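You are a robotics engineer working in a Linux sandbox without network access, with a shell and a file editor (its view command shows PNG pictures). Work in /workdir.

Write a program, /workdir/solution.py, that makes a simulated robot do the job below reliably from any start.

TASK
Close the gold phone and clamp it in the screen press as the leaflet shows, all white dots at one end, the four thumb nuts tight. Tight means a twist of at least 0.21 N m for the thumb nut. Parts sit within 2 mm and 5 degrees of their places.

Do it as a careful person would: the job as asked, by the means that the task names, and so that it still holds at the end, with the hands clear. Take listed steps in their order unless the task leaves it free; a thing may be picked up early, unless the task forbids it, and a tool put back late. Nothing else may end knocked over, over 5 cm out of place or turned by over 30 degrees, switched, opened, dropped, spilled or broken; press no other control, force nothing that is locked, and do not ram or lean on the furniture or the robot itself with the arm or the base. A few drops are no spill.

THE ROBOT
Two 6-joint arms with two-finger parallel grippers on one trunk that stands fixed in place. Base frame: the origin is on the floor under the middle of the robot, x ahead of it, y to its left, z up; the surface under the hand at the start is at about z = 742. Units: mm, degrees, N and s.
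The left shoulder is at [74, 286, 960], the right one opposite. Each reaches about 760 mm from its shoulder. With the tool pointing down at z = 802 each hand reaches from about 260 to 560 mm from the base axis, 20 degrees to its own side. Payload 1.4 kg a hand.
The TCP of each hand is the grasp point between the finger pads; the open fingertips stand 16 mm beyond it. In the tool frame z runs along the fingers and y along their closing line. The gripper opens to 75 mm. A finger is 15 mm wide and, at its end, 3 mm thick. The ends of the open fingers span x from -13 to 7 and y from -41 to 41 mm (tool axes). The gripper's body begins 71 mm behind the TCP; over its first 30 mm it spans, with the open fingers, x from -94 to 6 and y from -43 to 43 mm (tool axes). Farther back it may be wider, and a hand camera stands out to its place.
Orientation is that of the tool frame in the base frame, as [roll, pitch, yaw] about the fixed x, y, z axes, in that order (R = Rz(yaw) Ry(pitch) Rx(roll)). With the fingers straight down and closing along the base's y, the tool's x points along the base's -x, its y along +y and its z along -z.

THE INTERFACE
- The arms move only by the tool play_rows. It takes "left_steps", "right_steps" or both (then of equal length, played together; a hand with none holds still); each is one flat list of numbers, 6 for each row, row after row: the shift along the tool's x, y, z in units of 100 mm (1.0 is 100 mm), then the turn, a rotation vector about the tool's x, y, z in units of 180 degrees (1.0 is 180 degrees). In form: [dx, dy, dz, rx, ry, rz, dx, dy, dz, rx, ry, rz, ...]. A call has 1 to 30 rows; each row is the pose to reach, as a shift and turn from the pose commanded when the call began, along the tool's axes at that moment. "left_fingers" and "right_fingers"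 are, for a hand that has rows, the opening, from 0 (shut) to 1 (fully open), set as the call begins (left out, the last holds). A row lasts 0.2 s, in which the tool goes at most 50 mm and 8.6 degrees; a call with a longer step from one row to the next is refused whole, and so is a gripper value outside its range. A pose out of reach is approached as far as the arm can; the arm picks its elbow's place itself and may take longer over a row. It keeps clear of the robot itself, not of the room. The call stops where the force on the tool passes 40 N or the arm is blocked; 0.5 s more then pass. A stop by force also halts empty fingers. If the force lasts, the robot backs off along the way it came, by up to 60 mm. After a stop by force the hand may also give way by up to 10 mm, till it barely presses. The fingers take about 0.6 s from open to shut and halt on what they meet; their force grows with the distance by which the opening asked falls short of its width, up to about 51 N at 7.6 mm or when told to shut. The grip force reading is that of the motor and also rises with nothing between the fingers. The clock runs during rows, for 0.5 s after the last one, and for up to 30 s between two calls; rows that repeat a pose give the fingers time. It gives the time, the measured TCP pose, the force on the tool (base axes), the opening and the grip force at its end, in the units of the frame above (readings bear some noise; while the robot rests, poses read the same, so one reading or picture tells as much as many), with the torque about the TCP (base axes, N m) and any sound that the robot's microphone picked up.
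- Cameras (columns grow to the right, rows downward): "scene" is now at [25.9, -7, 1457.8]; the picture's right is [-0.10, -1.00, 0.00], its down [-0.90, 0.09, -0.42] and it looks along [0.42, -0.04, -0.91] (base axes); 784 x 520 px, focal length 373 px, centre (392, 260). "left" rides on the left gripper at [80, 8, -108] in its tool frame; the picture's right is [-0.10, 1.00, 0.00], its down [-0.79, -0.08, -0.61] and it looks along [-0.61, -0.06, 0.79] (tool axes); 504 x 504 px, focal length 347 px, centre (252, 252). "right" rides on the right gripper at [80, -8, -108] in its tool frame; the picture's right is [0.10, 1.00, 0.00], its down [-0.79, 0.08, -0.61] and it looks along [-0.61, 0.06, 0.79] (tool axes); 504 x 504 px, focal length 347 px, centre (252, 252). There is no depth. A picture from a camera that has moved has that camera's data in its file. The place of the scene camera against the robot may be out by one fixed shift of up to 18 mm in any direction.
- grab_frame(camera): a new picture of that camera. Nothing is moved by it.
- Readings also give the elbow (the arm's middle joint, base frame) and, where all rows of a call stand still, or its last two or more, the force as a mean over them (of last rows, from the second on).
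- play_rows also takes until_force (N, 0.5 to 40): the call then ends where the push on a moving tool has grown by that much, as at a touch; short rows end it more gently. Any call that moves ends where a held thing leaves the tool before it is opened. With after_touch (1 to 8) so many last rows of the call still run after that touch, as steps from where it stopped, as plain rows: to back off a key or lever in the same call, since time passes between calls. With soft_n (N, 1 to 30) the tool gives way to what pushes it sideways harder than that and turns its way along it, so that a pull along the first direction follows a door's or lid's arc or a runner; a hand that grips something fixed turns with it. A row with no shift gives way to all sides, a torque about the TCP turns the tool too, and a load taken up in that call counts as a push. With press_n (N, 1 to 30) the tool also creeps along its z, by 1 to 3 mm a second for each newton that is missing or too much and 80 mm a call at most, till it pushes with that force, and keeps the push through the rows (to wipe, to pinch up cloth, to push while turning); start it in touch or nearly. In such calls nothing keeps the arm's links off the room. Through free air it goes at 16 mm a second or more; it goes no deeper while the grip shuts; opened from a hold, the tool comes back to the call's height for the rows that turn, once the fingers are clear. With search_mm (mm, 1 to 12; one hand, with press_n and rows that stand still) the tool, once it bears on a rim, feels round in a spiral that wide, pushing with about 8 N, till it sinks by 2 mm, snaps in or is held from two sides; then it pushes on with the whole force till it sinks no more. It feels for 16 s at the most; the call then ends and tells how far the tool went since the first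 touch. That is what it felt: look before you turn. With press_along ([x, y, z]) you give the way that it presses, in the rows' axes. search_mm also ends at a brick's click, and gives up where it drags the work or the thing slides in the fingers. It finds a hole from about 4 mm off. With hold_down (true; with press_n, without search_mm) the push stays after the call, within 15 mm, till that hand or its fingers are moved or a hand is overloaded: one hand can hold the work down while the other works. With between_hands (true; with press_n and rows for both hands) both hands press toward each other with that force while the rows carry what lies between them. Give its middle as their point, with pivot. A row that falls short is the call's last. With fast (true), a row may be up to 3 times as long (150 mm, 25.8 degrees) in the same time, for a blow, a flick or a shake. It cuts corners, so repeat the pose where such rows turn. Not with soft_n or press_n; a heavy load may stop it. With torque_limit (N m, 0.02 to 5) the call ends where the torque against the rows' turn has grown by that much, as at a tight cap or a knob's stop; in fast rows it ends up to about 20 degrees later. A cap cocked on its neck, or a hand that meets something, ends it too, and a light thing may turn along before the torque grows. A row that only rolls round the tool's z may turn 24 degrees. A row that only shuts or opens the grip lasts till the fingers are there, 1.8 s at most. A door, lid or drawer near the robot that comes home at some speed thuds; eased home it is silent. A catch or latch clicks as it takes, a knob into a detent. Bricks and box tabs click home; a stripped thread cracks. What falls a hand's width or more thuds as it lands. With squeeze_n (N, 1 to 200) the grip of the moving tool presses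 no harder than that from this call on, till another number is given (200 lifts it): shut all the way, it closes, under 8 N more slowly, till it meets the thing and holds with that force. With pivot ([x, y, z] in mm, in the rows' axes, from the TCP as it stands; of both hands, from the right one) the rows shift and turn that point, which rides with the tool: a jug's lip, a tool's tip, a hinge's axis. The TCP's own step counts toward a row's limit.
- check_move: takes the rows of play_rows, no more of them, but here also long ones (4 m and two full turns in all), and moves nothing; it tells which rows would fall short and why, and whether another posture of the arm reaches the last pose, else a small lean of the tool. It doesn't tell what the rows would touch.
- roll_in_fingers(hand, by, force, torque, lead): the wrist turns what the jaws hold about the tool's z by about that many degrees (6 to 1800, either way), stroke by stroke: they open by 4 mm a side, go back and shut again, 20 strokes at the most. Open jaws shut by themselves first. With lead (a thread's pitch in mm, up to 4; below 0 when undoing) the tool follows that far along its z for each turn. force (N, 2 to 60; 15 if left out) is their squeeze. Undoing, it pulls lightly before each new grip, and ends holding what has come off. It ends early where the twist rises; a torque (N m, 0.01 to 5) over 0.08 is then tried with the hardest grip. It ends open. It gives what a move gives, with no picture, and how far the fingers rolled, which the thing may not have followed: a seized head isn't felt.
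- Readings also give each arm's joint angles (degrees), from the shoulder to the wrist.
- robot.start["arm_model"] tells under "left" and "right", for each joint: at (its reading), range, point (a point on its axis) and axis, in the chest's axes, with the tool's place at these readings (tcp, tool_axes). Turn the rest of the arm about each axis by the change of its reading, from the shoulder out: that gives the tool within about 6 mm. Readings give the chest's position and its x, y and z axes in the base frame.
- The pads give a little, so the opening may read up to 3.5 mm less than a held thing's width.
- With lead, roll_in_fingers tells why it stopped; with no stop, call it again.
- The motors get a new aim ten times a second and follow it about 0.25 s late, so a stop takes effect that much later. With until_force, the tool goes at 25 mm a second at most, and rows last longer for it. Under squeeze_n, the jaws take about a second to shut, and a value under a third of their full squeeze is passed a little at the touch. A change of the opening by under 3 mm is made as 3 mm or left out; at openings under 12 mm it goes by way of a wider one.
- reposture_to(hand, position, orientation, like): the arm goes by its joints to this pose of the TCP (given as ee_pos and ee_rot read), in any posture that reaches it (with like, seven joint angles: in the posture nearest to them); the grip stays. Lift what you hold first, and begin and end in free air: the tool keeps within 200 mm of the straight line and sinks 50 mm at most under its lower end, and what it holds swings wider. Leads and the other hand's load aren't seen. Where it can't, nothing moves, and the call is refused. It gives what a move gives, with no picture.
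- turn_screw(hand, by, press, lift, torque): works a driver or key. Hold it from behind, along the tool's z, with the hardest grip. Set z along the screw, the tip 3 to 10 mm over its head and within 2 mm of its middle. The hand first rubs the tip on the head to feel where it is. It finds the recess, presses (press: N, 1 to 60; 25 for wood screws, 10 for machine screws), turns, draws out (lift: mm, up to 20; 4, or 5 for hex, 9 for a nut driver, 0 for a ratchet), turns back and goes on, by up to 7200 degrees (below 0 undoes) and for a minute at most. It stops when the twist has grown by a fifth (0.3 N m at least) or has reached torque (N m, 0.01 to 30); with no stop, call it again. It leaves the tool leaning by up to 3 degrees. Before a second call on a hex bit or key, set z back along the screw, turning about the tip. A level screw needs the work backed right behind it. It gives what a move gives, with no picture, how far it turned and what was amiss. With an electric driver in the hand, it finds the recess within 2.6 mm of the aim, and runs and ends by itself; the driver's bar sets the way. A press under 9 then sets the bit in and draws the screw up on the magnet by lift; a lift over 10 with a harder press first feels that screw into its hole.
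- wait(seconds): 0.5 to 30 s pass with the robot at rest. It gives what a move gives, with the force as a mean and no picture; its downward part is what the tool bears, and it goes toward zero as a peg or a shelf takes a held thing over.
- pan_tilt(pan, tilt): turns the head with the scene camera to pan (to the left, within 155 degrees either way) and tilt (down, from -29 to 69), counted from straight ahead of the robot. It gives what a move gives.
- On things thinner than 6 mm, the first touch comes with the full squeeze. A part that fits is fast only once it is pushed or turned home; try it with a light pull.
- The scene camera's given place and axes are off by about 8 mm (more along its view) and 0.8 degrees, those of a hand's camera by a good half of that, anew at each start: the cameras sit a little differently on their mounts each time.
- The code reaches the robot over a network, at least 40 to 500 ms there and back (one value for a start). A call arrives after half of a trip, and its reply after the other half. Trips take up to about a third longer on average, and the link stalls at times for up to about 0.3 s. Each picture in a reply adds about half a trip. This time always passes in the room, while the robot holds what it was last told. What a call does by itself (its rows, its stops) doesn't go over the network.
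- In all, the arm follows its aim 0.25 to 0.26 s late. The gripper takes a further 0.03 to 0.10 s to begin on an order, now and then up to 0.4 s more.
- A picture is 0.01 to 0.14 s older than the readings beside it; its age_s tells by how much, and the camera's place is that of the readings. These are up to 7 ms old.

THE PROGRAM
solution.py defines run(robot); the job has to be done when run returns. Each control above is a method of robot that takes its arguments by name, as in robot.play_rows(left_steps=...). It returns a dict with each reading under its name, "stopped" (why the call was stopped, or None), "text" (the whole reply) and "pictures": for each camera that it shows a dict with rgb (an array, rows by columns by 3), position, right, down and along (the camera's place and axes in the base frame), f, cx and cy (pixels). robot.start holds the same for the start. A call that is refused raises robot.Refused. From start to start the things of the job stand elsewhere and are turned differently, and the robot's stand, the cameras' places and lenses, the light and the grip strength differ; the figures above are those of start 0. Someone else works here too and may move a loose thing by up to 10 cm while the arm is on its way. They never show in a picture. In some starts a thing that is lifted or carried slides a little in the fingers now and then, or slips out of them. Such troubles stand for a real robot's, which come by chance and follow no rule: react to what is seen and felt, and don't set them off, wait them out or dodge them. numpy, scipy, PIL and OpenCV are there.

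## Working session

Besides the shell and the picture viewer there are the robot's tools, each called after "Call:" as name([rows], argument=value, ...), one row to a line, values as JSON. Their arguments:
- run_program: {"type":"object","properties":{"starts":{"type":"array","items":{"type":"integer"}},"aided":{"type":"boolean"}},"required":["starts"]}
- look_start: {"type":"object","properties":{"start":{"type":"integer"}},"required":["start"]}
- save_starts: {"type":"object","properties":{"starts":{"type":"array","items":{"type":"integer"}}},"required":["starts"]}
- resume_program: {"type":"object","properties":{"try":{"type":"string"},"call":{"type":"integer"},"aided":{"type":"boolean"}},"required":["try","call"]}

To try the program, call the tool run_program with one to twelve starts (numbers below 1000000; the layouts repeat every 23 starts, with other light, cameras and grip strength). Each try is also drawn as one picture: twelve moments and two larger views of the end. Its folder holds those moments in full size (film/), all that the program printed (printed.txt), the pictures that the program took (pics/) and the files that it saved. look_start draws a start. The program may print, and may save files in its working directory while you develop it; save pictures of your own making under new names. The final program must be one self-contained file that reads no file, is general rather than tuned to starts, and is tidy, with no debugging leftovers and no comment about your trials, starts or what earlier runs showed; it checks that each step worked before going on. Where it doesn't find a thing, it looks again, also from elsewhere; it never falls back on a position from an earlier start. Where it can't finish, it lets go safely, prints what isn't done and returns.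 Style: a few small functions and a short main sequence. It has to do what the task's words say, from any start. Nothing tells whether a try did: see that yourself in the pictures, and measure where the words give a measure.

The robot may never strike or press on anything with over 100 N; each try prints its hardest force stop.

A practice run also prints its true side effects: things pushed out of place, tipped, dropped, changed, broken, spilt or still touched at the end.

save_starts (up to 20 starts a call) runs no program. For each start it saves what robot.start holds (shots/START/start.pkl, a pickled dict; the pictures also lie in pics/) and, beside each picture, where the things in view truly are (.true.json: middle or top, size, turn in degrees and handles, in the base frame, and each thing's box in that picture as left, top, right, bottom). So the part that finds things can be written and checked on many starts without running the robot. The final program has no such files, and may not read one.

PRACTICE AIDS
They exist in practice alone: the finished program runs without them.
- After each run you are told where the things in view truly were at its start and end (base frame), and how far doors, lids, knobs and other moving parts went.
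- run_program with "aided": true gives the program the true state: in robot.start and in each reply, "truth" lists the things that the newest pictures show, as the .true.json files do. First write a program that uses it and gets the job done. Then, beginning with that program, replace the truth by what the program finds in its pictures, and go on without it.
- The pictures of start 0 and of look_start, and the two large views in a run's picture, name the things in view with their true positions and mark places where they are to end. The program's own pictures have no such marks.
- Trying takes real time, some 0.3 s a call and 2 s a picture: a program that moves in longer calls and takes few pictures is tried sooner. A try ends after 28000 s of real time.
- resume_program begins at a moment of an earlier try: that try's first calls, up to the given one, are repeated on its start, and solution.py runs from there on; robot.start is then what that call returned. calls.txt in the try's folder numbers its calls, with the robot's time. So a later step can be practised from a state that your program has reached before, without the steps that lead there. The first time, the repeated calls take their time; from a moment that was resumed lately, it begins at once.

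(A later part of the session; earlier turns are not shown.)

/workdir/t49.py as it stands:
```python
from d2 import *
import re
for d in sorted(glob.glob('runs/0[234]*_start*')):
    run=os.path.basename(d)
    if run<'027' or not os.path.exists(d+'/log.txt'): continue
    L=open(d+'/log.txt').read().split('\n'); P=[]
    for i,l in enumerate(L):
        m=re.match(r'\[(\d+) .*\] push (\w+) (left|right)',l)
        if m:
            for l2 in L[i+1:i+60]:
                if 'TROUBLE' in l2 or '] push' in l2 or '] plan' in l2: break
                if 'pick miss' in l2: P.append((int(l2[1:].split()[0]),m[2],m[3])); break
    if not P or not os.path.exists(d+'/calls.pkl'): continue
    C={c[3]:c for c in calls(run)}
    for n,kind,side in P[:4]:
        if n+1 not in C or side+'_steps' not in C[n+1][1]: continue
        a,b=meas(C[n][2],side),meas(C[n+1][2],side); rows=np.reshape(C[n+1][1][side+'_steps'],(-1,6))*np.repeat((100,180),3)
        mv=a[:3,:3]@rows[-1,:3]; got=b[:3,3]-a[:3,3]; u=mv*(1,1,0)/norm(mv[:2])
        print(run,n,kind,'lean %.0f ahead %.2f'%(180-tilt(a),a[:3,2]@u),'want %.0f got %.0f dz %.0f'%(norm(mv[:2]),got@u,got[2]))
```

Call:
run_program(starts=[0,7,8,11,13,19], aided=true)

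```text
start 0: the program ran to its end; ended at 743 s after 346 calls; force stops 0; side effects: none; picture: runs/048_start0/film.png
truly, at the start (base frame, mm): screen press base middle [466.0, 72.0, 770.0], turned -66.0 degrees; pressing pad middle [201.0, 60.0, 744.0], turned -45.0 degrees; open gold phone middle [592.0, -31.0, 745.0], turned 53.0 degrees; small logic board middle [487.0, -309.0, 744.0], turned -64.0 degrees; narrow silver battery middle [465.0, -212.0, 744.0], turned 163.0 degrees; small phone screen middle [647.0, -95.0, 751.0], turned 45.0 degrees; pressing pad middle [373.0, -59.0, 744.0], turned 108.0 degrees; press plate middle [332.0, 198.0, 756.0], turned 45.0 degrees; thumb nut middle [493.0, -138.0, 749.0], turned 6.0 degrees; thumb nut middle [538.0, -168.0, 749.0], turned 140.0 degrees; thumb nut middle [532.0, -271.0, 749.0], turned -129.0 degrees; thumb nut middle [307.0, 21.0, 749.0], turned 98.0 degrees; tablet main board middle [152.0, 258.0, 751.0], turned -45.0 degrees; tablet battery middle [255.0, 304.0, 745.0], turned -45.0 degrees; tablet battery middle [198.0, 361.0, 745.0], turned -45.0 degrees; press leaflet middle [591.0, 265.0, 873.0], turned -48.0 degrees
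truly, at the end (base frame, mm): screen press base middle [466.0, 72.0, 770.0], turned -67.0 degrees; pressing pad middle [201.0, 60.0, 744.0], turned -45.0 degrees; open gold phone middle [452.0, -76.0, 745.0], turned -165.0 degrees; small logic board middle [271.0, 83.0, 744.0], turned 45.0 degrees; narrow silver battery middle [413.0, -170.0, 744.0], turned -150.0 degrees; small phone screen middle [647.0, -95.0, 751.0], turned 45.0 degrees; pressing pad middle [346.0, -37.0, 744.0], turned 30.0 degrees; press plate middle [332.0, 198.0, 756.0], turned 45.0 degrees; thumb nut middle [355.0, -112.0, 749.0], turned -152.0 degrees; thumb nut middle [538.0, -168.0, 749.0], turned 140.0 degrees; thumb nut middle [532.0, -271.0, 749.0], turned -129.0 degrees; thumb nut middle [307.0, 21.0, 749.0], turned 98.0 degrees; tablet battery middle [198.0, 361.0, 745.0], turned -45.0 degrees; tablet battery middle [255.0, 304.0, 745.0], turned -45.0 degrees; tablet main board middle [152.0, 258.0, 751.0], turned -45.0 degrees; open tablet middle [57.0, 467.0, 755.0], turned -45.0 degrees

start 7: the program ran to its end; ended at 525 s after 285 calls; force stops 3, the hardest at 46 N; side effects: none; picture: runs/048_start7/film.png
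truly, at the start (base frame, mm): screen press base middle [425.0, 54.0, 770.0], turned -45.0 degrees; pressing pad middle [230.0, 88.0, 744.0], turned -45.0 degrees; open gold phone middle [624.0, 2.0, 745.0], turned 46.0 degrees; small logic board middle [510.0, -215.0, 744.0], turned -72.0 degrees; narrow silver battery middle [483.0, -124.0, 744.0], turned 11.0 degrees; small phone screen middle [678.0, -51.0, 751.0], turned 44.0 degrees; pressing pad middle [390.0, -86.0, 744.0], turned 150.0 degrees; press plate middle [365.0, 229.0, 756.0], turned 43.0 degrees; thumb nut middle [455.0, -170.0, 749.0], turned -93.0 degrees; thumb nut middle [533.0, -62.0, 749.0], turned 110.0 degrees; thumb nut middle [636.0, -181.0, 747.0], turned 84.0 degrees; thumb nut middle [271.0, 150.0, 749.0], turned -117.0 degrees; tablet main board middle [187.0, 293.0, 751.0], turned -45.0 degrees; tablet battery middle [290.0, 339.0, 745.0], turned -45.0 degrees; tablet battery middle [233.0, 396.0, 745.0], turned -45.0 degrees
truly, at the end (base frame, mm): screen press base middle [425.0, 54.0, 770.0], turned -45.0 degrees; pressing pad middle [230.0, 88.0, 744.0], turned -45.0 degrees; open gold phone middle [624.0, 2.0, 745.0], turned 46.0 degrees; small logic board middle [513.0, 184.0, 744.0], turned 75.0 degrees; narrow silver battery middle [483.0, -124.0, 744.0], turned 11.0 degrees; small phone screen middle [678.0, -51.0, 751.0], turned 44.0 degrees; pressing pad middle [369.0, -27.0, 744.0], turned 133.0 degrees; press plate middle [366.0, 231.0, 756.0], turned 43.0 degrees; thumb nut middle [455.0, -170.0, 749.0], turned -93.0 degrees; thumb nut middle [507.0, -215.0, 749.0], turned 53.0 degrees; thumb nut middle [636.0, -181.0, 747.0], turned 84.0 degrees; thumb nut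 middle [271.0, 150.0, 749.0], turned -117.0 degrees; tablet battery middle [233.0, 396.0, 745.0], turned -45.0 degrees; tablet main board middle [187.0, 293.0, 751.0], turned -45.0 degrees; tablet battery middle [290.0, 339.0, 745.0], turned -45.0 degrees; open tablet middle [92.0, 502.0, 755.0], turned -45.0 degrees
The left hand is not clear: the left arm has no free way.

start 8: the program ran to its end; ended at 659 s after 315 calls; force stops 0; side effects: none; picture: runs/048_start8/film.png
truly, at the start (base frame, mm): screen press base middle [428.0, 255.0, 770.0], turned -56.0 degrees; pressing pad middle [357.0, 147.0, 744.0], turned -48.0 degrees; open gold phone middle [544.0, 153.0, 745.0], turned 38.0 degrees; small logic board middle [457.0, -118.0, 744.0], turned 22.0 degrees; narrow silver battery middle [350.0, 9.0, 744.0], turned 62.0 degrees; small phone screen middle [609.0, 93.0, 751.0], turned 45.0 degrees; pressing pad middle [269.0, 120.0, 744.0], turned -45.0 degrees; press plate middle [295.0, 384.0, 756.0], turned 46.0 degrees; thumb nut middle [466.0, 69.0, 749.0], turned -64.0 degrees; thumb nut middle [415.0, -29.0, 749.0], turned -167.0 degrees; thumb nut middle [467.0, 0.0, 749.0], turned -146.0 degrees; thumb nut middle [212.0, 239.0, 749.0], turned 91.0 degrees; tablet battery middle [219.0, 481.0, 745.0], turned -45.0 degrees; press leaflet middle [671.0, 364.0, 873.0], turned -45.0 degrees
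truly, at the end (base frame, mm): screen press base middle [428.0, 255.0, 770.0], turned -56.0 degrees; pressing pad middle [316.0, 200.0, 744.0], turned 105.0 degrees; open gold phone middle [547.0, 150.0, 745.0], turned 45.0 degrees; small logic board middle [396.0, 90.0, 744.0], turned 124.0 degrees; narrow silver battery middle [350.0, 9.0, 744.0], turned 62.0 degrees; small phone screen middle [609.0, 93.0, 751.0], turned 45.0 degrees; pressing pad middle [269.0, 120.0, 744.0], turned -45.0 degrees; press plate middle [295.0, 384.0, 756.0], turned 46.0 degrees; thumb nut middle [466.0, 69.0, 749.0], turned -64.0 degrees; thumb nut middle [406.0, -23.0, 749.0], turned -22.0 degrees; thumb nut middle [467.0, 0.0, 749.0], turned -146.0 degrees; thumb nut middle [212.0, 239.0, 749.0], turned 91.0 degrees; tablet battery middle [219.0, 481.0, 745.0], turned -45.0 degrees; tablet battery middle [163.0, 537.0, 745.0], turned -45.0 degrees; antenna block middle [-60.0, 520.0, 745.0], turned -45.0 degrees; open tablet middle [21.0, 643.0, 755.0], turned -45.0 degrees

start 11: the program ran to its end; ended at 761 s after 429 calls; force stops 0; side effects: none; picture: runs/048_start11/film.png
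truly, at the start (base frame, mm): screen press base middle [494.0, 177.0, 770.0], turned -46.0 degrees; pressing pad middle [229.0, 161.0, 744.0], turned -41.0 degrees; open gold phone middle [619.0, 70.0, 745.0], turned 49.0 degrees; small logic board middle [537.0, -143.0, 744.0], turned 17.0 degrees; narrow silver battery middle [444.0, -35.0, 744.0], turned -38.0 degrees; small phone screen middle [674.0, 12.0, 751.0], turned 44.0 degrees; pressing pad middle [352.0, 44.0, 744.0], turned -115.0 degrees; press plate middle [368.0, 307.0, 756.0], turned 45.0 degrees; thumb nut middle [530.0, -2.0, 749.0], turned 47.0 degrees; thumb nut middle [496.0, -99.0, 749.0], turned -145.0 degrees; thumb nut middle [599.0, -62.0, 749.0], turned 158.0 degrees; thumb nut middle [309.0, 186.0, 749.0], turned -26.0 degrees; tablet main board middle [187.0, 364.0, 751.0], turned -45.0 degrees; tablet battery middle [290.0, 410.0, 745.0], turned -45.0 degrees; tablet battery middle [233.0, 467.0, 745.0], turned -45.0 degrees
truly, at the end (base frame, mm): screen press base middle [494.0, 177.0, 770.0], turned -46.0 degrees; pressing pad middle [229.0, 161.0, 744.0], turned -41.0 degrees; open gold phone middle [619.0, 70.0, 745.0], turned 49.0 degrees; small logic board middle [329.0, 126.0, 744.0], turned -30.0 degrees; narrow silver battery middle [416.0, -10.0, 744.0], turned 30.0 degrees; small phone screen middle [674.0, 12.0, 751.0], turned 44.0 degrees; pressing pad middle [371.0, 59.0, 744.0], turned -151.0 degrees; press plate middle [368.0, 307.0, 756.0], turned 45.0 degrees; thumb nut middle [264.0, 233.0, 749.0], turned 22.0 degrees; thumb nut middle [496.0, -99.0, 749.0], turned -145.0 degrees; thumb nut middle [599.0, -62.0, 749.0], turned 158.0 degrees; thumb nut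 middle [309.0, 186.0, 749.0], turned -26.0 degrees; tablet main board middle [187.0, 364.0, 751.0], turned -45.0 degrees; tablet battery middle [233.0, 467.0, 745.0], turned -45.0 degrees; tablet battery middle [290.0, 410.0, 745.0], turned -45.0 degrees; shield can middle [159.0, 286.0, 744.0], turned -45.0 degrees

start 13: the program ran to its end; ended at 706 s after 360 calls; force stops 3, the hardest at 48 N; side effects: none; picture: runs/048_start13/film.png
truly, at the start (base frame, mm): screen press base middle [469.0, 211.0, 770.0], turned -13.0 degrees; pressing pad middle [203.0, 186.0, 744.0], turned -44.0 degrees; open gold phone middle [596.0, 106.0, 745.0], turned 49.0 degrees; small logic board middle [387.0, 96.0, 744.0], turned 94.0 degrees; narrow silver battery middle [298.0, 188.0, 744.0], turned 137.0 degrees; small phone screen middle [647.0, 46.0, 751.0], turned 45.0 degrees; pressing pad middle [325.0, 85.0, 744.0], turned -66.0 degrees; press plate middle [325.0, 339.0, 756.0], turned 47.0 degrees; thumb nut middle [532.0, 18.0, 749.0], turned 9.0 degrees; thumb nut middle [439.0, 56.0, 749.0], turned -54.0 degrees; thumb nut middle [240.0, 247.0, 749.0], turned 143.0 degrees; tablet battery middle [255.0, 445.0, 745.0], turned -45.0 degrees; tablet main board middle [152.0, 400.0, 751.0], turned -45.0 degrees; tablet battery middle [198.0, 502.0, 745.0], turned -45.0 degrees; press leaflet middle [674.0, 342.0, 873.0], turned -45.0 degrees
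truly, at the end (base frame, mm): screen press base middle [469.0, 211.0, 770.0], turned -13.0 degrees; pressing pad middle [203.0, 186.0, 744.0], turned -44.0 degrees; open gold phone middle [596.0, 106.0, 745.0], turned 49.0 degrees; small logic board middle [316.0, 159.0, 744.0], turned -135.0 degrees; narrow silver battery middle [402.0, 138.0, 744.0], turned -13.0 degrees; small phone screen middle [647.0, 46.0, 751.0], turned 45.0 degrees; pressing pad middle [410.0, -3.0, 744.0], turned 136.0 degrees; press plate middle [325.0, 339.0, 756.0], turned 47.0 degrees; thumb nut middle [532.0, 18.0, 749.0], turned 9.0 degrees; thumb nut middle [482.0, 39.0, 749.0], turned -169.0 degrees; thumb nut middle [521.0, -163.0, 747.0], turned 107.0 degrees; thumb nut middle [240.0, 247.0, 749.0], turned 143.0 degrees; tablet main board middle [152.0, 400.0, 751.0], turned -45.0 degrees; tablet battery middle [255.0, 445.0, 745.0], turned -45.0 degrees; tablet battery middle [198.0, 502.0, 745.0], turned -45.0 degrees; open tablet middle [57.0, 608.0, 755.0], turned -45.0 degrees
The left hand is not clear: the left arm has no free way.

start 19: the program ran to its end; ended at 357 s after 192 calls; force stops 0; side effects: none; picture: runs/048_start19/film.png
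truly, at the start (base frame, mm): screen press base middle [463.0, 196.0, 770.0], turned 143.0 degrees; pressing pad middle [208.0, 180.0, 744.0], turned -47.0 degrees; open gold phone middle [594.0, 116.0, 745.0], turned 44.0 degrees; small logic board middle [506.0, -94.0, 744.0], turned 79.0 degrees; narrow silver battery middle [434.0, -26.0, 744.0], turned 161.0 degrees; small phone screen middle [643.0, 54.0, 751.0], turned 45.0 degrees; pressing pad middle [360.0, 80.0, 744.0], turned -173.0 degrees; press plate middle [341.0, 330.0, 756.0], turned 49.0 degrees; thumb nut middle [457.0, 30.0, 749.0], turned -124.0 degrees; thumb nut middle [503.0, 2.0, 749.0], turned -143.0 degrees; thumb nut middle [578.0, -22.0, 749.0], turned 152.0 degrees; thumb nut middle [249.0, 240.0, 749.0], turned -109.0 degrees; tablet main board middle [152.0, 400.0, 751.0], turned -45.0 degrees; tablet battery middle [255.0, 445.0, 745.0], turned -45.0 degrees; press leaflet middle [581.0, 404.0, 873.0], turned -44.0 degrees; tablet battery middle [198.0, 502.0, 745.0], turned -45.0 degrees
truly, at the end (base frame, mm): screen press base middle [463.0, 196.0, 770.0], turned 143.0 degrees; pressing pad middle [208.0, 180.0, 744.0], turned -47.0 degrees; open gold phone middle [594.0, 116.0, 745.0], turned 44.0 degrees; small logic board middle [300.0, 199.0, 744.0], turned -120.0 degrees; narrow silver battery middle [434.0, -26.0, 744.0], turned 161.0 degrees; small phone screen middle [643.0, 54.0, 751.0], turned 45.0 degrees; pressing pad middle [328.0, 111.0, 744.0], turned 165.0 degrees; press plate middle [341.0, 330.0, 756.0], turned 49.0 degrees; thumb nut middle [332.0, 29.0, 749.0], turned 7.0 degrees; thumb nut middle [503.0, 2.0, 749.0], turned -143.0 degrees; thumb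 nut middle [578.0, -22.0, 749.0], turned 152.0 degrees; thumb nut middle [249.0, 240.0, 749.0], turned -109.0 degrees; tablet main board middle [152.0, 400.0, 751.0], turned -45.0 degrees; tablet battery middle [255.0, 445.0, 745.0], turned -45.0 degrees; tablet battery middle [198.0, 502.0, 745.0], turned -45.0 degrees; open tablet middle [57.0, 608.0, 755.0], turned -45.0 degrees
```

```bash
cd /workdir; for r in runs/048_start*; do echo $r; grep "FAULT\|FETCHED\|GAVE\|NO POSE\|TROU\|\] push\|\] plan" $r/log.txt | sed 's/ [0-9]*s\]//' | awk '{ if ($2=="push"||$2=="plan") printf "%s %s %s; ",$1,$2,$3; else printf "%s\n",substr($0,1,90)}'; done; python3 t49.py | grep ^048
```

```text
runs/048_start0
[38 plan pad; [61 FAULT pad [ 36.04 -94.52   0.21  -0.02  -0.     0.94]
[61 push pad; [79 push pad; [98 push pad; [116 plan pad; [136 FETCHED pad
[136 plan battery; [159 FAULT battery [-16.84 -97.37   0.28   0.01  -0.04 -86.33]
[159 plan battery; [177 FETCHED battery
[177 plan board; [200 plan board; [221 FAULT board [ -15.59  -83.22    0.31    0.04   -0.03 -176.33]
[221 plan board; [240 FETCHED board
[240 plan nut; [263 FAULT nut [107.25 -23.05   0.35  -0.01  -0.04 -87.86]
[263 plan nut; [282 FETCHED nut
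[282 plan phone; [302 plan phone; [322 FAULT phone [124.07 -32.25   0.32   0.    -0.06 -93.01]
[322 plan phone; [339 FETCHED phone
runs/048_start11
[30 plan pad; [48 TROUBLE the left arm: stopped in row 9 (left hand): the held thing left the tool; the 
[57 plan pad; [74 TROUBLE the left arm: stopped in row 4 (left hand): the held thing left the tool; the 
[83 plan pad; [108 FAULT pad [ 16.52 -96.98   0.11   0.03  -0.02 176.85]
[108 plan pad; [121 TROUBLE the pad was not gripped
[124 plan pad; [127 TROUBLE the pad is not where it was
[130 push pad; [150 plan pad; [176 FETCHED pad
[176 plan battery; [198 plan battery; [223 FAULT battery [ -4.11 -80.93   0.17  -0.01  -0.04 179.88]
[223 push battery; [242 push battery; [260 plan battery; [292 FETCHED battery
[292 plan board; [303 TROUBLE the right arm: stopped in row 4 (right hand): the held thing left the tool; t
[312 plan board; [334 plan board; [359 FAULT board [  4.42 -80.23   0.24   0.02   0.03  -0.68]
[359 plan board; [381 FETCHED board
[381 plan nut; [402 FAULT nut [ 15.72 -76.87   0.29  -0.01   0.01  -0.41]
[402 plan nut; [422 FETCHED nut
[422 NO POSE phone
runs/048_start13
[29 plan pad; [48 plan pad; [71 FAULT pad [  27.5   -98.16    0.53    0.19    0.18 -176.33]
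[71 plan pad; [97 FETCHED pad
[97 plan battery; [116 plan battery; [136 FAULT battery [-39.68 -82.82   0.35   0.12  -0.13   1.69]
[136 push battery; [155 push battery; [175 push battery; [193 plan battery; [198 TROUBLE the battery has to be taken another way
[201 plan battery; [205 TROUBLE the battery has to be taken another way
[208 push battery; [223 TROUBLE the left arm: stopped in row 8 (left hand): the force on the tool passed its 
[226 push battery; [247 TROUBLE the left arm: stopped in row 8 (left hand): the force on the tool passed its 
[250 push battery; [266 TROUBLE the left arm: stopped in row 8 (left hand): the force on the tool passed its 
[266 GAVE UP battery the left arm: stopped in row 8 (left hand): the force on the tool pas
[271 plan board; [292 FAULT board [  32.87  -83.09    0.62    0.2     0.13 -173.32]
[292 plan board; [313 FETCHED board
[313 plan nut; [334 FAULT nut [-107.02  -14.21    0.32    0.17   -0.03  -89.39]
[334 plan nut; [353 FETCHED nut
[353 NO POSE phone
runs/048_start19
[30 plan pad; [54 FAULT pad [  3.54  97.4    0.16   0.02  -0.02 176.42]
[54 plan pad; [80 FETCHED pad
[80 NO POSE battery
[80 plan board; [101 plan board; [123 FAULT board [26.64 80.2   0.21  0.04 -0.02 93.86]
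[123 plan board; [140 FETCHED board
[140 plan nut; [163 FAULT nut [-31.35  79.21   0.21   0.01   0.01  -4.28]
[163 plan nut; [185 FETCHED nut
[185 NO POSE phone
runs/048_start7
[30 plan pad; [55 FAULT pad [ 18.24 -97.3    0.1    0.04  -0.04  -1.94]
[55 push pad; [69 TROUBLE the left arm: stopped in row 7 (left hand): the force on the tool passed its l
[72 push pad; [93 TROUBLE the left arm: stopped in row 7 (left hand): the force on the tool passed its l
[96 push pad; [112 TROUBLE the left arm: stopped in row 8 (left hand): the force on the tool passed its 
[112 GAVE UP pad the left arm: stopped in row 8 (left hand): the force on the tool passed 
[117 NO POSE battery
[117 plan board; [117 TROUBLE the left arm has no free way
[120 plan board; [146 FAULT board [-110.6   -25.67    0.12    0.03   -0.05   90.75]
[146 plan board; [158 TROUBLE the board was not gripped
[161 plan board; [174 TROUBLE the board was not gripped
[177 push board; [196 plan board; [207 TROUBLE the left arm: stopped in row 4 (left hand): the held thing left the tool; the
[216 plan board; [238 FETCHED board
[238 plan nut; [260 FAULT nut [-104.78  -31.39    0.16    0.1    -0.09   91.07]
[260 plan nut; [278 FETCHED nut
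[278 NO POSE phone
runs/048_start8
[30 plan pad; [47 plan pad; [70 FAULT pad [  4.11 -95.19   0.22  -0.06   0.08 178.9 ]
[70 push pad; [88 push pad; [107 plan pad; [124 FETCHED pad
[124 NO POSE battery
[124 plan board; [146 plan board; [167 FAULT board [ 21.66 -79.93   0.28  -0.01  -0.07 -91.78]
[167 plan board; [184 FETCHED board
[184 plan nut; [216 FAULT nut [105.13 -24.35   0.32  -0.08   0.01  93.25]
[216 plan nut; [234 FETCHED nut
[234 plan phone; [255 FAULT phone [121.79  -2.7    0.34  -0.07  -0.01  89.06]
[255 push phone; [273 push phone; [291 plan phone; [308 FETCHED phone
048_start0 73 pad lean 51 ahead 0.02 want 61 got 61 dz 6
048_start0 92 pad lean 52 ahead 0.07 want 60 got 60 dz 7
048_start0 110 pad lean 19 ahead -0.24 want 57 got 52 dz 5
048_start11 144 pad lean 59 ahead 0.11 want 32 got 22 dz 3
048_start11 236 battery lean 66 ahead 0.23 want 37 got 37 dz 3
048_start11 254 battery lean 15 ahead -0.25 want 31 got 27 dz 1
048_start13 149 battery lean 46 ahead 0.54 want 39 got 37 dz 5
048_start13 169 battery lean 54 ahead 0.50 want 38 got 37 dz 6
048_start13 187 battery lean 15 ahead -0.21 want 34 got 27 dz 1
048_start13 222 battery lean 48 ahead 0.71 want 29 got 1 dz 2
048_start7 68 pad lean 49 ahead 0.75 want 53 got 1 dz 1
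048_start7 92 pad lean 48 ahead 0.74 want 53 got 1 dz 1
048_start7 111 pad lean 49 ahead 0.76 want 61 got 2 dz 1
048_start7 190 board lean 13 ahead -0.20 want 31 got 20 dz 0
048_start8 82 pad lean 48 ahead -0.35 want 48 got 44 dz -1
048_start8 101 pad lean 35 ahead -0.18 want 45 got 46 dz -1
048_start8 267 phone lean 16 ahead -0.25 want 49 got 27 dz 7
048_start8 285 phone lean 16 ahead -0.23 want 51 got 40 dz 2
```

```bash
cd /workdir && ls && wc -l s/*.py && cat s/g_plan.py
```

```text
G.json
att.py
ba.py
ba0.pkl
bias.py
build.py
d2.py
dev.py
devhead.py
drops.py
e1.py
e2.py
e3.py
e4.py
e5.py
e6.py
e9.py
ed.py
errdata.py
faults.txt
fin.py
firstpics.pkl
fit.py
fl.sh
geo.py
jj.py
lg.sh
limit.txt
mont.py
nplot.py
nutturns.py
ny.py
o0.txt
p2.py
pics
r1.py
r2.py
r3.py
refit.py
resume.txt
rp.py
runs
s
s_v1
s_v2
s_v3
s_v4
s_v5
s_v6
s_v7
shots
slips.py
solution.py
src
start0
sv.py
t1.py
t10.py
t11.py
t12.py
t13.py
t14.py
t15.py
t16.py
t17.py
t18.py
t19.py
t2.py
t20.py
t21.py
t22.py
t23.py
t24.py
t25.py
t26.py
t27.py
t28.py
t29.py
t3.py
t30.py
t31.py
t32.py
t33.npy
t33.py
t34.py
t35.py
t36.py
t37.py
t38.py
t39.py
t4.py
t40.py
t41.py
t42.py
t43.py
t44.py
t45.py
t46.py
t47.py
t48.py
t49.py
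t5.py
t6.py
t7.py
t8.py
t9.py
tab.py
tr.py
trk.py
tt.py
tw.sh
x1.py
x2.py
x3.py
x4.py
x5.py
x6.py
x7.py
x8.py
x9.py
zoom.py
  124 s/a_geometry.py
  129 s/b_shapes.py
   66 s/c_belief.py
  283 s/d_vision.py
  177 s/e_arm.py
  161 s/f_bench.py
  312 s/g_plan.py
   98 s/h_skills.py
  285 s/i_parts.py
  136 s/j_nuts.py
   53 s/z_main.py
 1824 total


# ---------------------------------------------------------------- planning

FINGER_BALLS = np.array([(4, 1, 13, 3), (-3, 1, 13, 3), (3, 2, 3, 4), (-9, 2, 3, 4), (1, 4, -10, 6), (-19, 4, -10, 6),
                         (-2, 8, -28, 10), (-32, 10, -28, 11), (-5, 12, -50, 15), (-40, 12, -50, 15),
                         (-78, 5, -55, 17)], float)
HAND_BALLS = np.array([*[(x, y, -80, 23) for x in (-12, -76) for y in (-27, 27)], (-44, 0, -115, 36),
                       (88, 0, -120, 24), (45, 0, -100, 15)], float)
ARM_BALLS = {3: np.array([(-30, 0, z, 45) for z in (60, 130, 200)], float),
             4: np.array([(0, 0, 0, 50), (0, 0, 74, 42), (-62, 0, 74, 45), (-50, 0, 25, 40)], float)}
TIP_HEIGHT = {"screen": -0.7, "plate": 8.0, "nut": 4.0}
ROUND_WIDTH = {"plate": 27.5, "nut": 28.0}
DECK_SPACE = ((-200, -440, 800), (160, 440, 900))
WALL, LIFT, TIPPING_HEIGHT, MOST_FOLD, DETOUR, AWKWARD = -319.0, 32.0, 52.0, 204.0, 1.5, 3.0


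def block(pose, low, high):
    """An obstacle box, as the pose that maps the room into it and its half size."""
    low, high = np.array(low, float), np.array(high, float)
    return inv(pose @ shift(*(low + high) / 2)), (high - low) / 2


def balls(frames, opening, load=None):
    """Centres and radii of the balls that cover an arm and the part in its hand."""
    hand = [(FINGER_BALLS + (0, opening / 2, 0, 0)) * (1, way, 1, 1) for way in (1, -1)] + [HAND_BALLS]
    if load:
        hand.append(np.c_[apply(inv(load.parent.pose) @ load.pose, load.shape.grid(5, 3, 2)), np.full(15, 3)])
    groups = {**ARM_BALLS, 7: np.vstack(hand)}
    return (np.concatenate([apply(frames[link], group[:, :3]) for link, group in groups.items()], -2),
            np.concatenate([group[:, 3] for group in groups.values()]))


def in_phone(bench, part):
    return part.kind in ("board", "battery") and (np.abs(apply(inv(bench.phone.pose), part.pose[:3, 3])) < (60, 27, 6)).all()


def part_blocks(bench, skip, roomy):
    """The press and the loose parts. `roomy` fills the space between the studs."""
    base = bench.base.pose
    blocks = [block(base, (-90, -61, 0), (90, 61, STUD_TOP if roomy else 8)),
              *[block(base @ shift(*stud), (-4, -4, 0), (4, 4, STUD_TOP - 8)) for stud in STUDS],
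              *[block(base @ shift(*corner * (57, 24)), (-10, -10, 0), (10, 10, GUIDE_TOP)) for corner in CORNERS
                if skip and skip.kind in ("pad", "phone")]]
    blocks += [block(bench.rails.pose, rail.corners.min(0), rail.corners.max(0)) for rail in bench.rails.shape.solids]
    if skip and in_phone(bench, skip):
        blocks += [block(bench.phone.pose @ turn(Z, angle), low, (80, 45, 6))
                   for angle in (0.0, 180.0) for low in ((63.7, -45, 0), (-80, 30.7, 0))]
    for part in bench.parts[1:]:
        if part is not skip and (part.parent is bench.room or part.kind in ROUND_WIDTH):
            corners = np.vstack([solid.corners for solid in part.shape.solids])
            bodies = [solid.corners for solid in part.shape.solids[:2]] if part.kind == "plate" else [corners]
            blocks += [block(part.pose, body.min(0) - (0, 0, 10), body.max(0) - (0, 0, 2.5)) for body in bodies]
    return blocks


def obstacles(bench, arm, skip=None, roomy=False):
    """Bench, wall, leaflet, the robot's deck and shoulder, the other arm and the parts."""
    mat, other = bench.mat.pose, arm.other
    centres, radii = balls(other.frames(np.array(PARKED[other.side])), FULL_OPENING)
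    return [block(mat, (-205, -330, -99), (500, 900, -7)), block(mat, (-205, 300, -9), (200, 900, 25)),
            block(mat, (-900, -600, -99), (900, WALL, 900)),
            block(mat @ shift(x=180) @ turn(Y, 27), (0, -330, 0), (200, 900, 300)),
            block(np.eye(4), *DECK_SPACE), block(shift(*SHOULDER[arm.side]), (-50, -50, -60), (50, 50, 100)),
            block(np.eye(4), (centres - radii[:, None]).min(0), (centres + radii[:, None]).max(0)),
            *part_blocks(bench, skip, roomy)]


def clearance(blocks, centres, radii):
    least = np.full(centres.shape[:-2], np.inf)
    for into, half in blocks:
        beyond = np.abs(apply(into, centres)) - half
        distance = norm(np.maximum(beyond, 0), axis=-1) + np.minimum(beyond.max(-1), 0)
        least = np.minimum(least, (distance - radii).min(-1))
    return least


def elbow_room(arm, blocks, joints, opening, load=None):
    """An arm's clearance. The robot itself keeps off its deck by the bare readings, so these count too."""
    as_read = clearance([block(np.eye(4), *DECK_SPACE)], *balls(chained(link_steps(arm.side, joints)), opening))
    return np.minimum(clearance(blocks, *balls(arm.frames(joints), opening, load)), as_read - 5)


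def strain(arm, blocks, poses, opening, wanted_gap=6.0):
    """How awkward each tool pose is; infinite where the arm cannot be there."""
    joints = arm.solve(poses, 3)
    margin = np.minimum(joints - JOINT_LOW, JOINT_HIGH - joints)
    cost = (np.maximum(0, 1 - margin / (8, 8, 8, 8, 30, 8)) ** 2).sum(-1) + (joints[..., 4] / 70) ** 2
    cost += (np.maximum(0, 55 - joints[..., 2]) / 45) ** 2 + (arm.lost_reach(joints) / 5) ** 2
    gap, possible = np.full(cost.shape, -1.0), (margin > 0).all(-1)
    gap[possible] = elbow_room(arm, blocks, joints[possible], opening)
    return np.where(gap > 0, cost + 2 * np.maximum(0, 1 - gap / wanted_gap) ** 2, np.inf)


def raised(arm, pose, height):
    """Joint angles over a pose; where the arm is too short for that, it swings up from the shoulder."""
    joints = arm.solve(shift(z=height) @ pose)
    if (joints > JOINT_LOW - 1).all() and (joints < JOINT_HIGH + 1).all():
        return joints
    reach = norm(pose[:2, 3] - SHOULDER[arm.side][:2]) - CRANK
    return arm.solve(pose) - (0, np.degrees(height / reach), 0, 0, 0, 0)


def vantage(bench, arm, pose):
    """Joint angles, on the way to a pose, at which the hand's camera has a good view of what is there."""
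    azimuth, lean, distance, short = combinations(range(0, 360, 20), range(-12, 37, 12), (70, 100, 135, 170), (0, 50, 100))
    poses = shift(*pose[:3, 3]) @ turn(Z, azimuth) @ turn(Y, 180 - lean) @ shift(short, 0, -distance)
    over_deck = np.maximum(0, 230 - (poses @ arm.camera.local)[:, 0, 3])
    cost = (strain(arm, obstacles(bench, arm, roomy=True), poses, arm.opening, 30) + over_deck / 30 + short / 70
            + np.abs(lean) / 50 + np.abs(distance - 100) / 200 + norm(poses[:, :3, 1] - pose[:3, 1], axis=1) / 2)
    dev_log("vantage", cost.min(), azimuth[cost.argmin()], lean[cost.argmin()], distance[cost.argmin()], short[cost.argmin()])  #DEV
    return arm.solve(poses[cost.argmin()]) if np.isfinite(cost.min()) else raised(arm, pose, LIFT)


def route(bench, arm, goal, load=None, wanted_gap=22.0):
    """Joint angles that lead to a goal, with the hand lifted and drawn in as far as the obstacles need."""
    share = np.linspace(0, 1, 25)
    rise, fold, ramp, delay = combinations((0, 3, 6, 10, 15, 22, 32, 45), (0, 0.7, 1.3, 1.9), (0.17, 0.5), (0, 0.15))
    ahead = np.clip((share - delay[:, None]) / (1 - 2 * delay[:, None]), 0, 1)
    bulge = np.minimum(1, np.minimum(share, 1 - share) / ramp[:, None]) * rise[:, None]
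    lift = np.outer(fold, (0, 0, 1, -1, 0, 0)) + (0, -1, 0, 1, 0, 0)
    paths = arm.joints + ahead[..., None] * (goal - arm.joints) + bulge[..., None] * lift[:, None]
    paths = np.clip(paths, JOINT_LOW - 2, JOINT_HIGH + 1)
    paths[..., 3] = np.minimum(paths[..., 3], MOST_FOLD - paths[..., 2])
    gap = elbow_room(arm, obstacles(bench, arm, load, roomy=True), paths, arm.opening, load)
    steps = norm(np.diff(balls(arm.frames(paths), arm.opening, load)[0], axis=1), axis=-1).max(-1)
    cost = (steps * (1 + 30 * np.maximum(0, 1 - np.minimum(gap[:, 1:], gap[:, :-1]) / wanted_gap) ** 2)).sum(1)
    best = cost.argmin()
    dev_log("route", rise[best], fold[best], gap[best].min(), gap[best, [0, -1]])  #DEV
    if gap[best].min() < min(0, gap[best, 0], gap[best, -1]) - 2:
        raise Trouble(f"the {arm.side} arm has no free way")
    bends = norm(np.diff(paths[best], 2, axis=0), axis=1) > 1e-6
    return [*paths[best, 1:-1][bends], goal]


def leaning_holds(offset, height, azimuth, lean):
    """Tool poses whose lowest fingertip corner is at a height, leaning away from the camera."""
    tip = np.where(lean > 0, 7, -5) * np.sin(np.radians(lean))
    return shift(offset, 0, height + tip) @ turn(Z, azimuth) @ turn(Y, 180.0 - lean) @ shift(z=-16)


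def holds_on(part):
    """Tool poses, in a part's frame, that hold it across its width, and how poor a hold each one is."""
    step = {"nut": 15, "plate": 30, "board": 90}.get(part.kind, 180)
    spare = part.shape.half[0] - 14
    offsets = np.linspace(-spare, spare, 7) if step == 180 else (0,)
    offset, azimuth, lean = combinations(offsets, np.arange(0, 360, step), np.arange(-24, 49, 8))
    on_stack = part.kind in ("pad", "phone", "screen") and part.pose[2, 3] > SURFACE + 19
    height = TIP_HEIGHT.get(part.kind, 0.0) + 2.4 * on_stack
    blind = np.cos(np.radians(azimuth)) ** 2 * (part.kind == "plate")
    return leaning_holds(offset, height, azimuth, lean), (offset / 50) ** 2 + ((lean - 4) / 30) ** 2 + blind


def width_in(part, hold):
    """A part's width between the fingers."""
    across = np.abs(hold[:3, Y]).argmax()
    return part.shape.top if across == Z else ROUND_WIDTH.get(part.kind) or 2 * part.shape.half[across]


def turns_of(part, pose):
    """Holds on a toppled part, its pose over a spot once the hand has swung, and how little each one helps."""
    nut = part.kind == "nut"
    swings = [(8, 8), (40, 40), *([(48, -32), (-32, 48)] if nut else [(48, -60)])]
    azimuth, before, after = np.array([(azimuth, *swing) for azimuth in range(0, 360, 10) for swing in swings], float).T
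    points, middle = part.shape.samples[:, :3], pose @ shift(z=0.6 * part.shape.top)
    tips = max(apply(pose, points)[:, Z].min(), middle[Z, 3] - part.shape.top / 2)
    holds = inv(pose) @ levelled(middle, tips) @ leaning_holds(0.0, 0.0, azimuth, before)
    ends = leaning_holds(0.0, 0.0, 0.0, after) @ inv(holds)
    ends = shift(z=np.where(after < -40, TIPPING_HEIGHT, -apply(ends, points)[..., Z].min(1))) @ ends
    closing = np.abs(holds[:, :3, Y])
    squareness = np.maximum(closing.max(1), nut * norm(closing[:, :2], axis=1))
    return holds, ends, 600 * (1 - squareness) - 30 * ends[:, Z, Z] + [width_in(part, hold) / 8 for hold in holds]


def free_spots(bench, part, count=90):
    """Poses on the mat with room round the part."""
    x, y, angle = combinations(np.arange(-160, 161, 16), np.arange(-260, 261, 20), np.arange(0, 360, 15))
    spots = shift(x, y, 0) @ turn(Z, angle)
    outline = part.shape.grid(9, 5, 1)
    spots = bench.mat.pose @ spots[(np.abs(apply(spots, outline))[..., :2] < bench.mat.shape.half - 4).all((1, 2))]
    spots = np.random.default_rng(len(spots)).permutation(spots)[:5000]
    gap = clearance(part_blocks(bench, part, roomy=True), apply(spots, outline), 0)
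    return spots[np.argsort(-np.minimum(gap, 22), kind="stable")[:min(count, (gap > 8).sum())]]


def spot_for(bench, arm, part, release, next_hold):
    """The free spot, if any, at which a part is most easily let go and taken again."""
    spots, opening = free_spots(bench, part, 600), width_in(part, np.eye(4)) + 14
    poses = spots[:, None] @ [release, shift(z=LIFT) @ release, next_hold]
    cost = np.minimum(strain(arm, obstacles(bench, arm, part, roomy=True), poses, opening, 25), (np.inf, np.inf, 10)).sum(1)
    return spots[cost.argmin()] if np.isfinite(cost).any() else None


def efforts(bench, part, poses, spare):
    """How awkward it is to hold a part, by pose, arm and hold, with the fingers open by `spare` more than it needs."""
    holds, poor = holds_on(part)
    width = max(width_in(part, hold) for hold in holds)
    return np.stack([strain(arm, obstacles(bench, arm, part), poses[:, None] @ holds, width + spare)
                     for arm in bench.arms], 1) + poor / 2


def least_effort(bench, part):
    return efforts(bench, part, part.pose[None], 10).min()


def plan_transfer(bench, part, parent, places, tried):
    """Arm, hold, parent and place for the next move of a part: one of its places, or a spot for a better hold."""
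    holds, taking = holds_on(part)[0], efforts(bench, part, part.pose[None], 10)
    for arm, hold in tried:
        taking[0, bench.arms.index(arm)] += 0.2 * (norm((holds - hold)[:, :3, :3], axis=(1, 2)) < 0.7)
    placing = efforts(bench, part, parent.pose @ places, 4) * (1 if part.kind == "nut" else 3)
    stops, costs = places, taking + placing
    if costs.min() > taking.min() + placing.min() + DETOUR or not np.isfinite(costs.min()):
        spots = free_spots(bench, part)
        there = efforts(bench, part, spots, 14)
        onward = np.minimum((there + placing.min(0)).min((1, 2)), there.min((1, 2)) + placing.min() + 3 * DETOUR)
        stops, costs = np.vstack([stops, spots]), np.vstack([costs, taking + there + onward[:, None, None] + DETOUR])
    if not np.isfinite(costs.min()):
        raise Trouble(f"the {part.kind} cannot be brought to its place")
    stop, arm, hold = np.unravel_index(costs.argmin(), costs.shape)
    dev_log("plan", part.kind, bench.arms[arm].side, "direct" if stop < len(places) else "via", "off %.0f az %.0f lean %.0f" % (holds[hold][0, 3], heading(holds[hold]), 180 - tilt(holds[hold])), taking.min(), placing.min(), costs.min(), bench.arms[arm].solve(part.pose @ holds[hold]).round(), bench.arms[arm].solve((parent.pose if stop < len(places) else np.eye(4)) @ stops[stop] @ holds[hold]).round())  #DEV
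    return bench.arms[arm], holds[hold], parent if stop < len(places) else bench.room, stops[stop]


def plan_turn(bench, part):
    """Arm, hold, tool pose over the spot, and spot for the next move of a toppled part, if there is one."""
    holds, ends, poor = turns_of(part, part.pose)
    opening = width_in(part, np.eye(4)) + 12
    cost = np.array([strain(arm, obstacles(bench, arm, part), part.pose @ holds, opening) + poor for arm in bench.arms])
    for side, k in zip(*np.unravel_index(cost.argsort(None)[:(cost < 55).sum()], cost.shape)):
        arm, release, (later, _, useless) = bench.arms[side], ends[k] @ holds[k], turns_of(part, ends[k])
        spot = spot_for(bench, arm, part, release, ends[k] @ later[useless.argmin()] if tilt(ends[k]) > 78 else release)
        if spot is not None:
            dev_log("turn up", arm.side, tilt(part.pose), 180 - tilt(part.pose @ holds[k]), tilt(ends[k]), cost[side, k] - poor[k], poor[k])  #DEV
            return arm, holds[k], release, spot
    return None


def pushes_on(part):
    """Points just outside a part's outline, the shifts of a fingertip from there, and where each leaves the part."""
    side, along, slant, length, gap = combinations(range(0, 360, 90), (-0.7, 0, 0.7), range(-40, 41, 20), (25, 45), (12, 20))
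    outward, sideways = np.moveaxis(turn(Z, side)[:, :3, :2], -1, 0)
    level = levelled(part.pose, apply(part.pose, part.shape.foot(part.pose, 2, 2))[:, Z].mean() - 2)
    points = apply(level, (outward + along[:, None] * sideways) * (*part.shape.half, 0))
    ways = -(level @ turn(Z, side + slant))[:, :3, 0]
    levers, moves = points - level[:3, 3], ways * length[:, None]
    spin = np.cross(levers, moves)[:, 2] / ((levers ** 2).sum(1) + 0.35 * (part.shape.half ** 2).sum())
    ends = shift(*(points + moves).T) @ turn(Z, np.degrees(spin)) @ shift(*-points.T) @ part.pose
    return points - gap[:, None] * ways, moves + (gap[:, None] - 2) * ways, ends


def pointing(bearing):
    """Poses of the shut hand, leaning out along about this bearing, with its lowest corner at the origin."""
    azimuth, lean, roll = combinations(range(-24, 25, 12), (15, 35, 47, 54, 61), (-90, -65, -40, 0, 40, 65, 90))
    hands = turn(Z, bearing + azimuth) @ turn(Y, 180 - lean) @ turn(Z, roll)
    tips = apply(hands, combinations((7, -5), (2, -2), (16,)).T)
    return shift(*-tips[np.arange(len(tips)), tips[..., 2].argmin(1)].T) @ hands


def poor_slide(hands, move):
    """How badly each hand pushes: one that trails far rides up on the part, and a steep one that leads digs in."""
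    ahead = hands[:, :3, Z] @ move / norm(move)
    return 2 * np.minimum(0, ahead) ** 2 + 4 * ((ahead > -0.1) & (hands[:, Z, Z] < -0.72))


def remoteness(bench, part, poses):
    """How awkward a part is to hold at each pose, how far it is from easy reach and how near the wall."""
    reach = np.min([norm(poses[:, :3, 3] - shoulder, axis=1) for shoulder in SHOULDER.values()], 0)
    by_wall = np.maximum(0, WALL + 80 - (inv(bench.mat.pose) @ poses)[:, Y, 3])
    return np.minimum(efforts(bench, part, poses, 10).min((1, 2)), 6) + np.abs(reach - 450) / 15 + by_wall / 30


def plan_push(bench, part):
    """The cost of the best push that makes a part easier to hold, and its arm, start in the part's frame and shift."""
    starts, moves, ends = pushes_on(part)
    gains = remoteness(bench, part, part.pose[None]) - remoteness(bench, part, ends)
    crowded = np.maximum(0, 4 - clearance(obstacles(bench, bench.arms[0], part), apply(ends, part.shape.grid(9, 5, 1)), 0))
    least, plan = np.inf, None
    for arm in bench.arms:
        before, after = obstacles(bench, arm), obstacles(bench, arm, part)
        for k in np.flatnonzero((gains > 0.3) & [bench.on_bench(end, margin=20) for end in ends]):
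            hands = shift(*starts[k]) @ pointing(bearing_of(arm.side, starts[k]))
            in_vain = sum(norm(start - starts[k]) < 15 for start in bench.vain_pushes)
            cost = (strain(arm, before, hands, 0) + strain(arm, after, shift(*moves[k]) @ hands, 0)
                    + poor_slide(hands, moves[k]) + crowded[k] / 3 + 2 * in_vain - gains[k])
            if cost.min() < least:
                least, plan = cost.min(), (arm, inv(part.pose) @ hands[cost.argmin()], moves[k])
                note = (arm.side, least, gains[k], crowded[k], apply(inv(part.pose), starts[k]), moves[k], heading(ends[k]), 180 - tilt(hands[cost.argmin()]), arm.solve(hands[cost.argmin()]).round())  #DEV
    dev_log("push", part.kind, *(note if plan else ["none"]))  #DEV
    return least, plan


def plan_drag(bench, part):
    """Arm, start and shift with which the fingertips on top of a part draw it away from the phone's rim."""
    starts = leaning_holds(0.0, part.shape.top - 1.5, *combinations(range(0, 360, 30), (0, 16, 32)))
    cost = np.array([strain(arm, obstacles(bench, arm, part), part.pose @ starts, 0) for arm in bench.arms])
    arm, start = np.unravel_index(cost.argmin(), cost.shape)
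    x, y, _ = np.clip(apply(inv(bench.phone.pose), part.pose[:3, 3]), -15, 15)
    return bench.arms[arm], starts[start], bench.phone.pose[:3, :2] @ (-x, -y)


def in_the_way(bench, part, push_cost):
    """The nearest loose part, if any, without which this one could be held, or pushed much more easily."""
    loose = [other for other in bench.parts[1:] if other is not part and other.parent is bench.room]
    for other in sorted(loose, key=lambda other: norm(other.pose[:3, 3] - part.pose[:3, 3]))[:3]:
        saved = bench.belief.save()
        other.hang(bench.room, NOWHERE, EXACT)
        helps = least_effort(bench, part) < AWKWARD or plan_push(bench, part)[0] < push_cost - DETOUR
        bench.belief.restore(saved)
        if helps:
            return other
    return None
```

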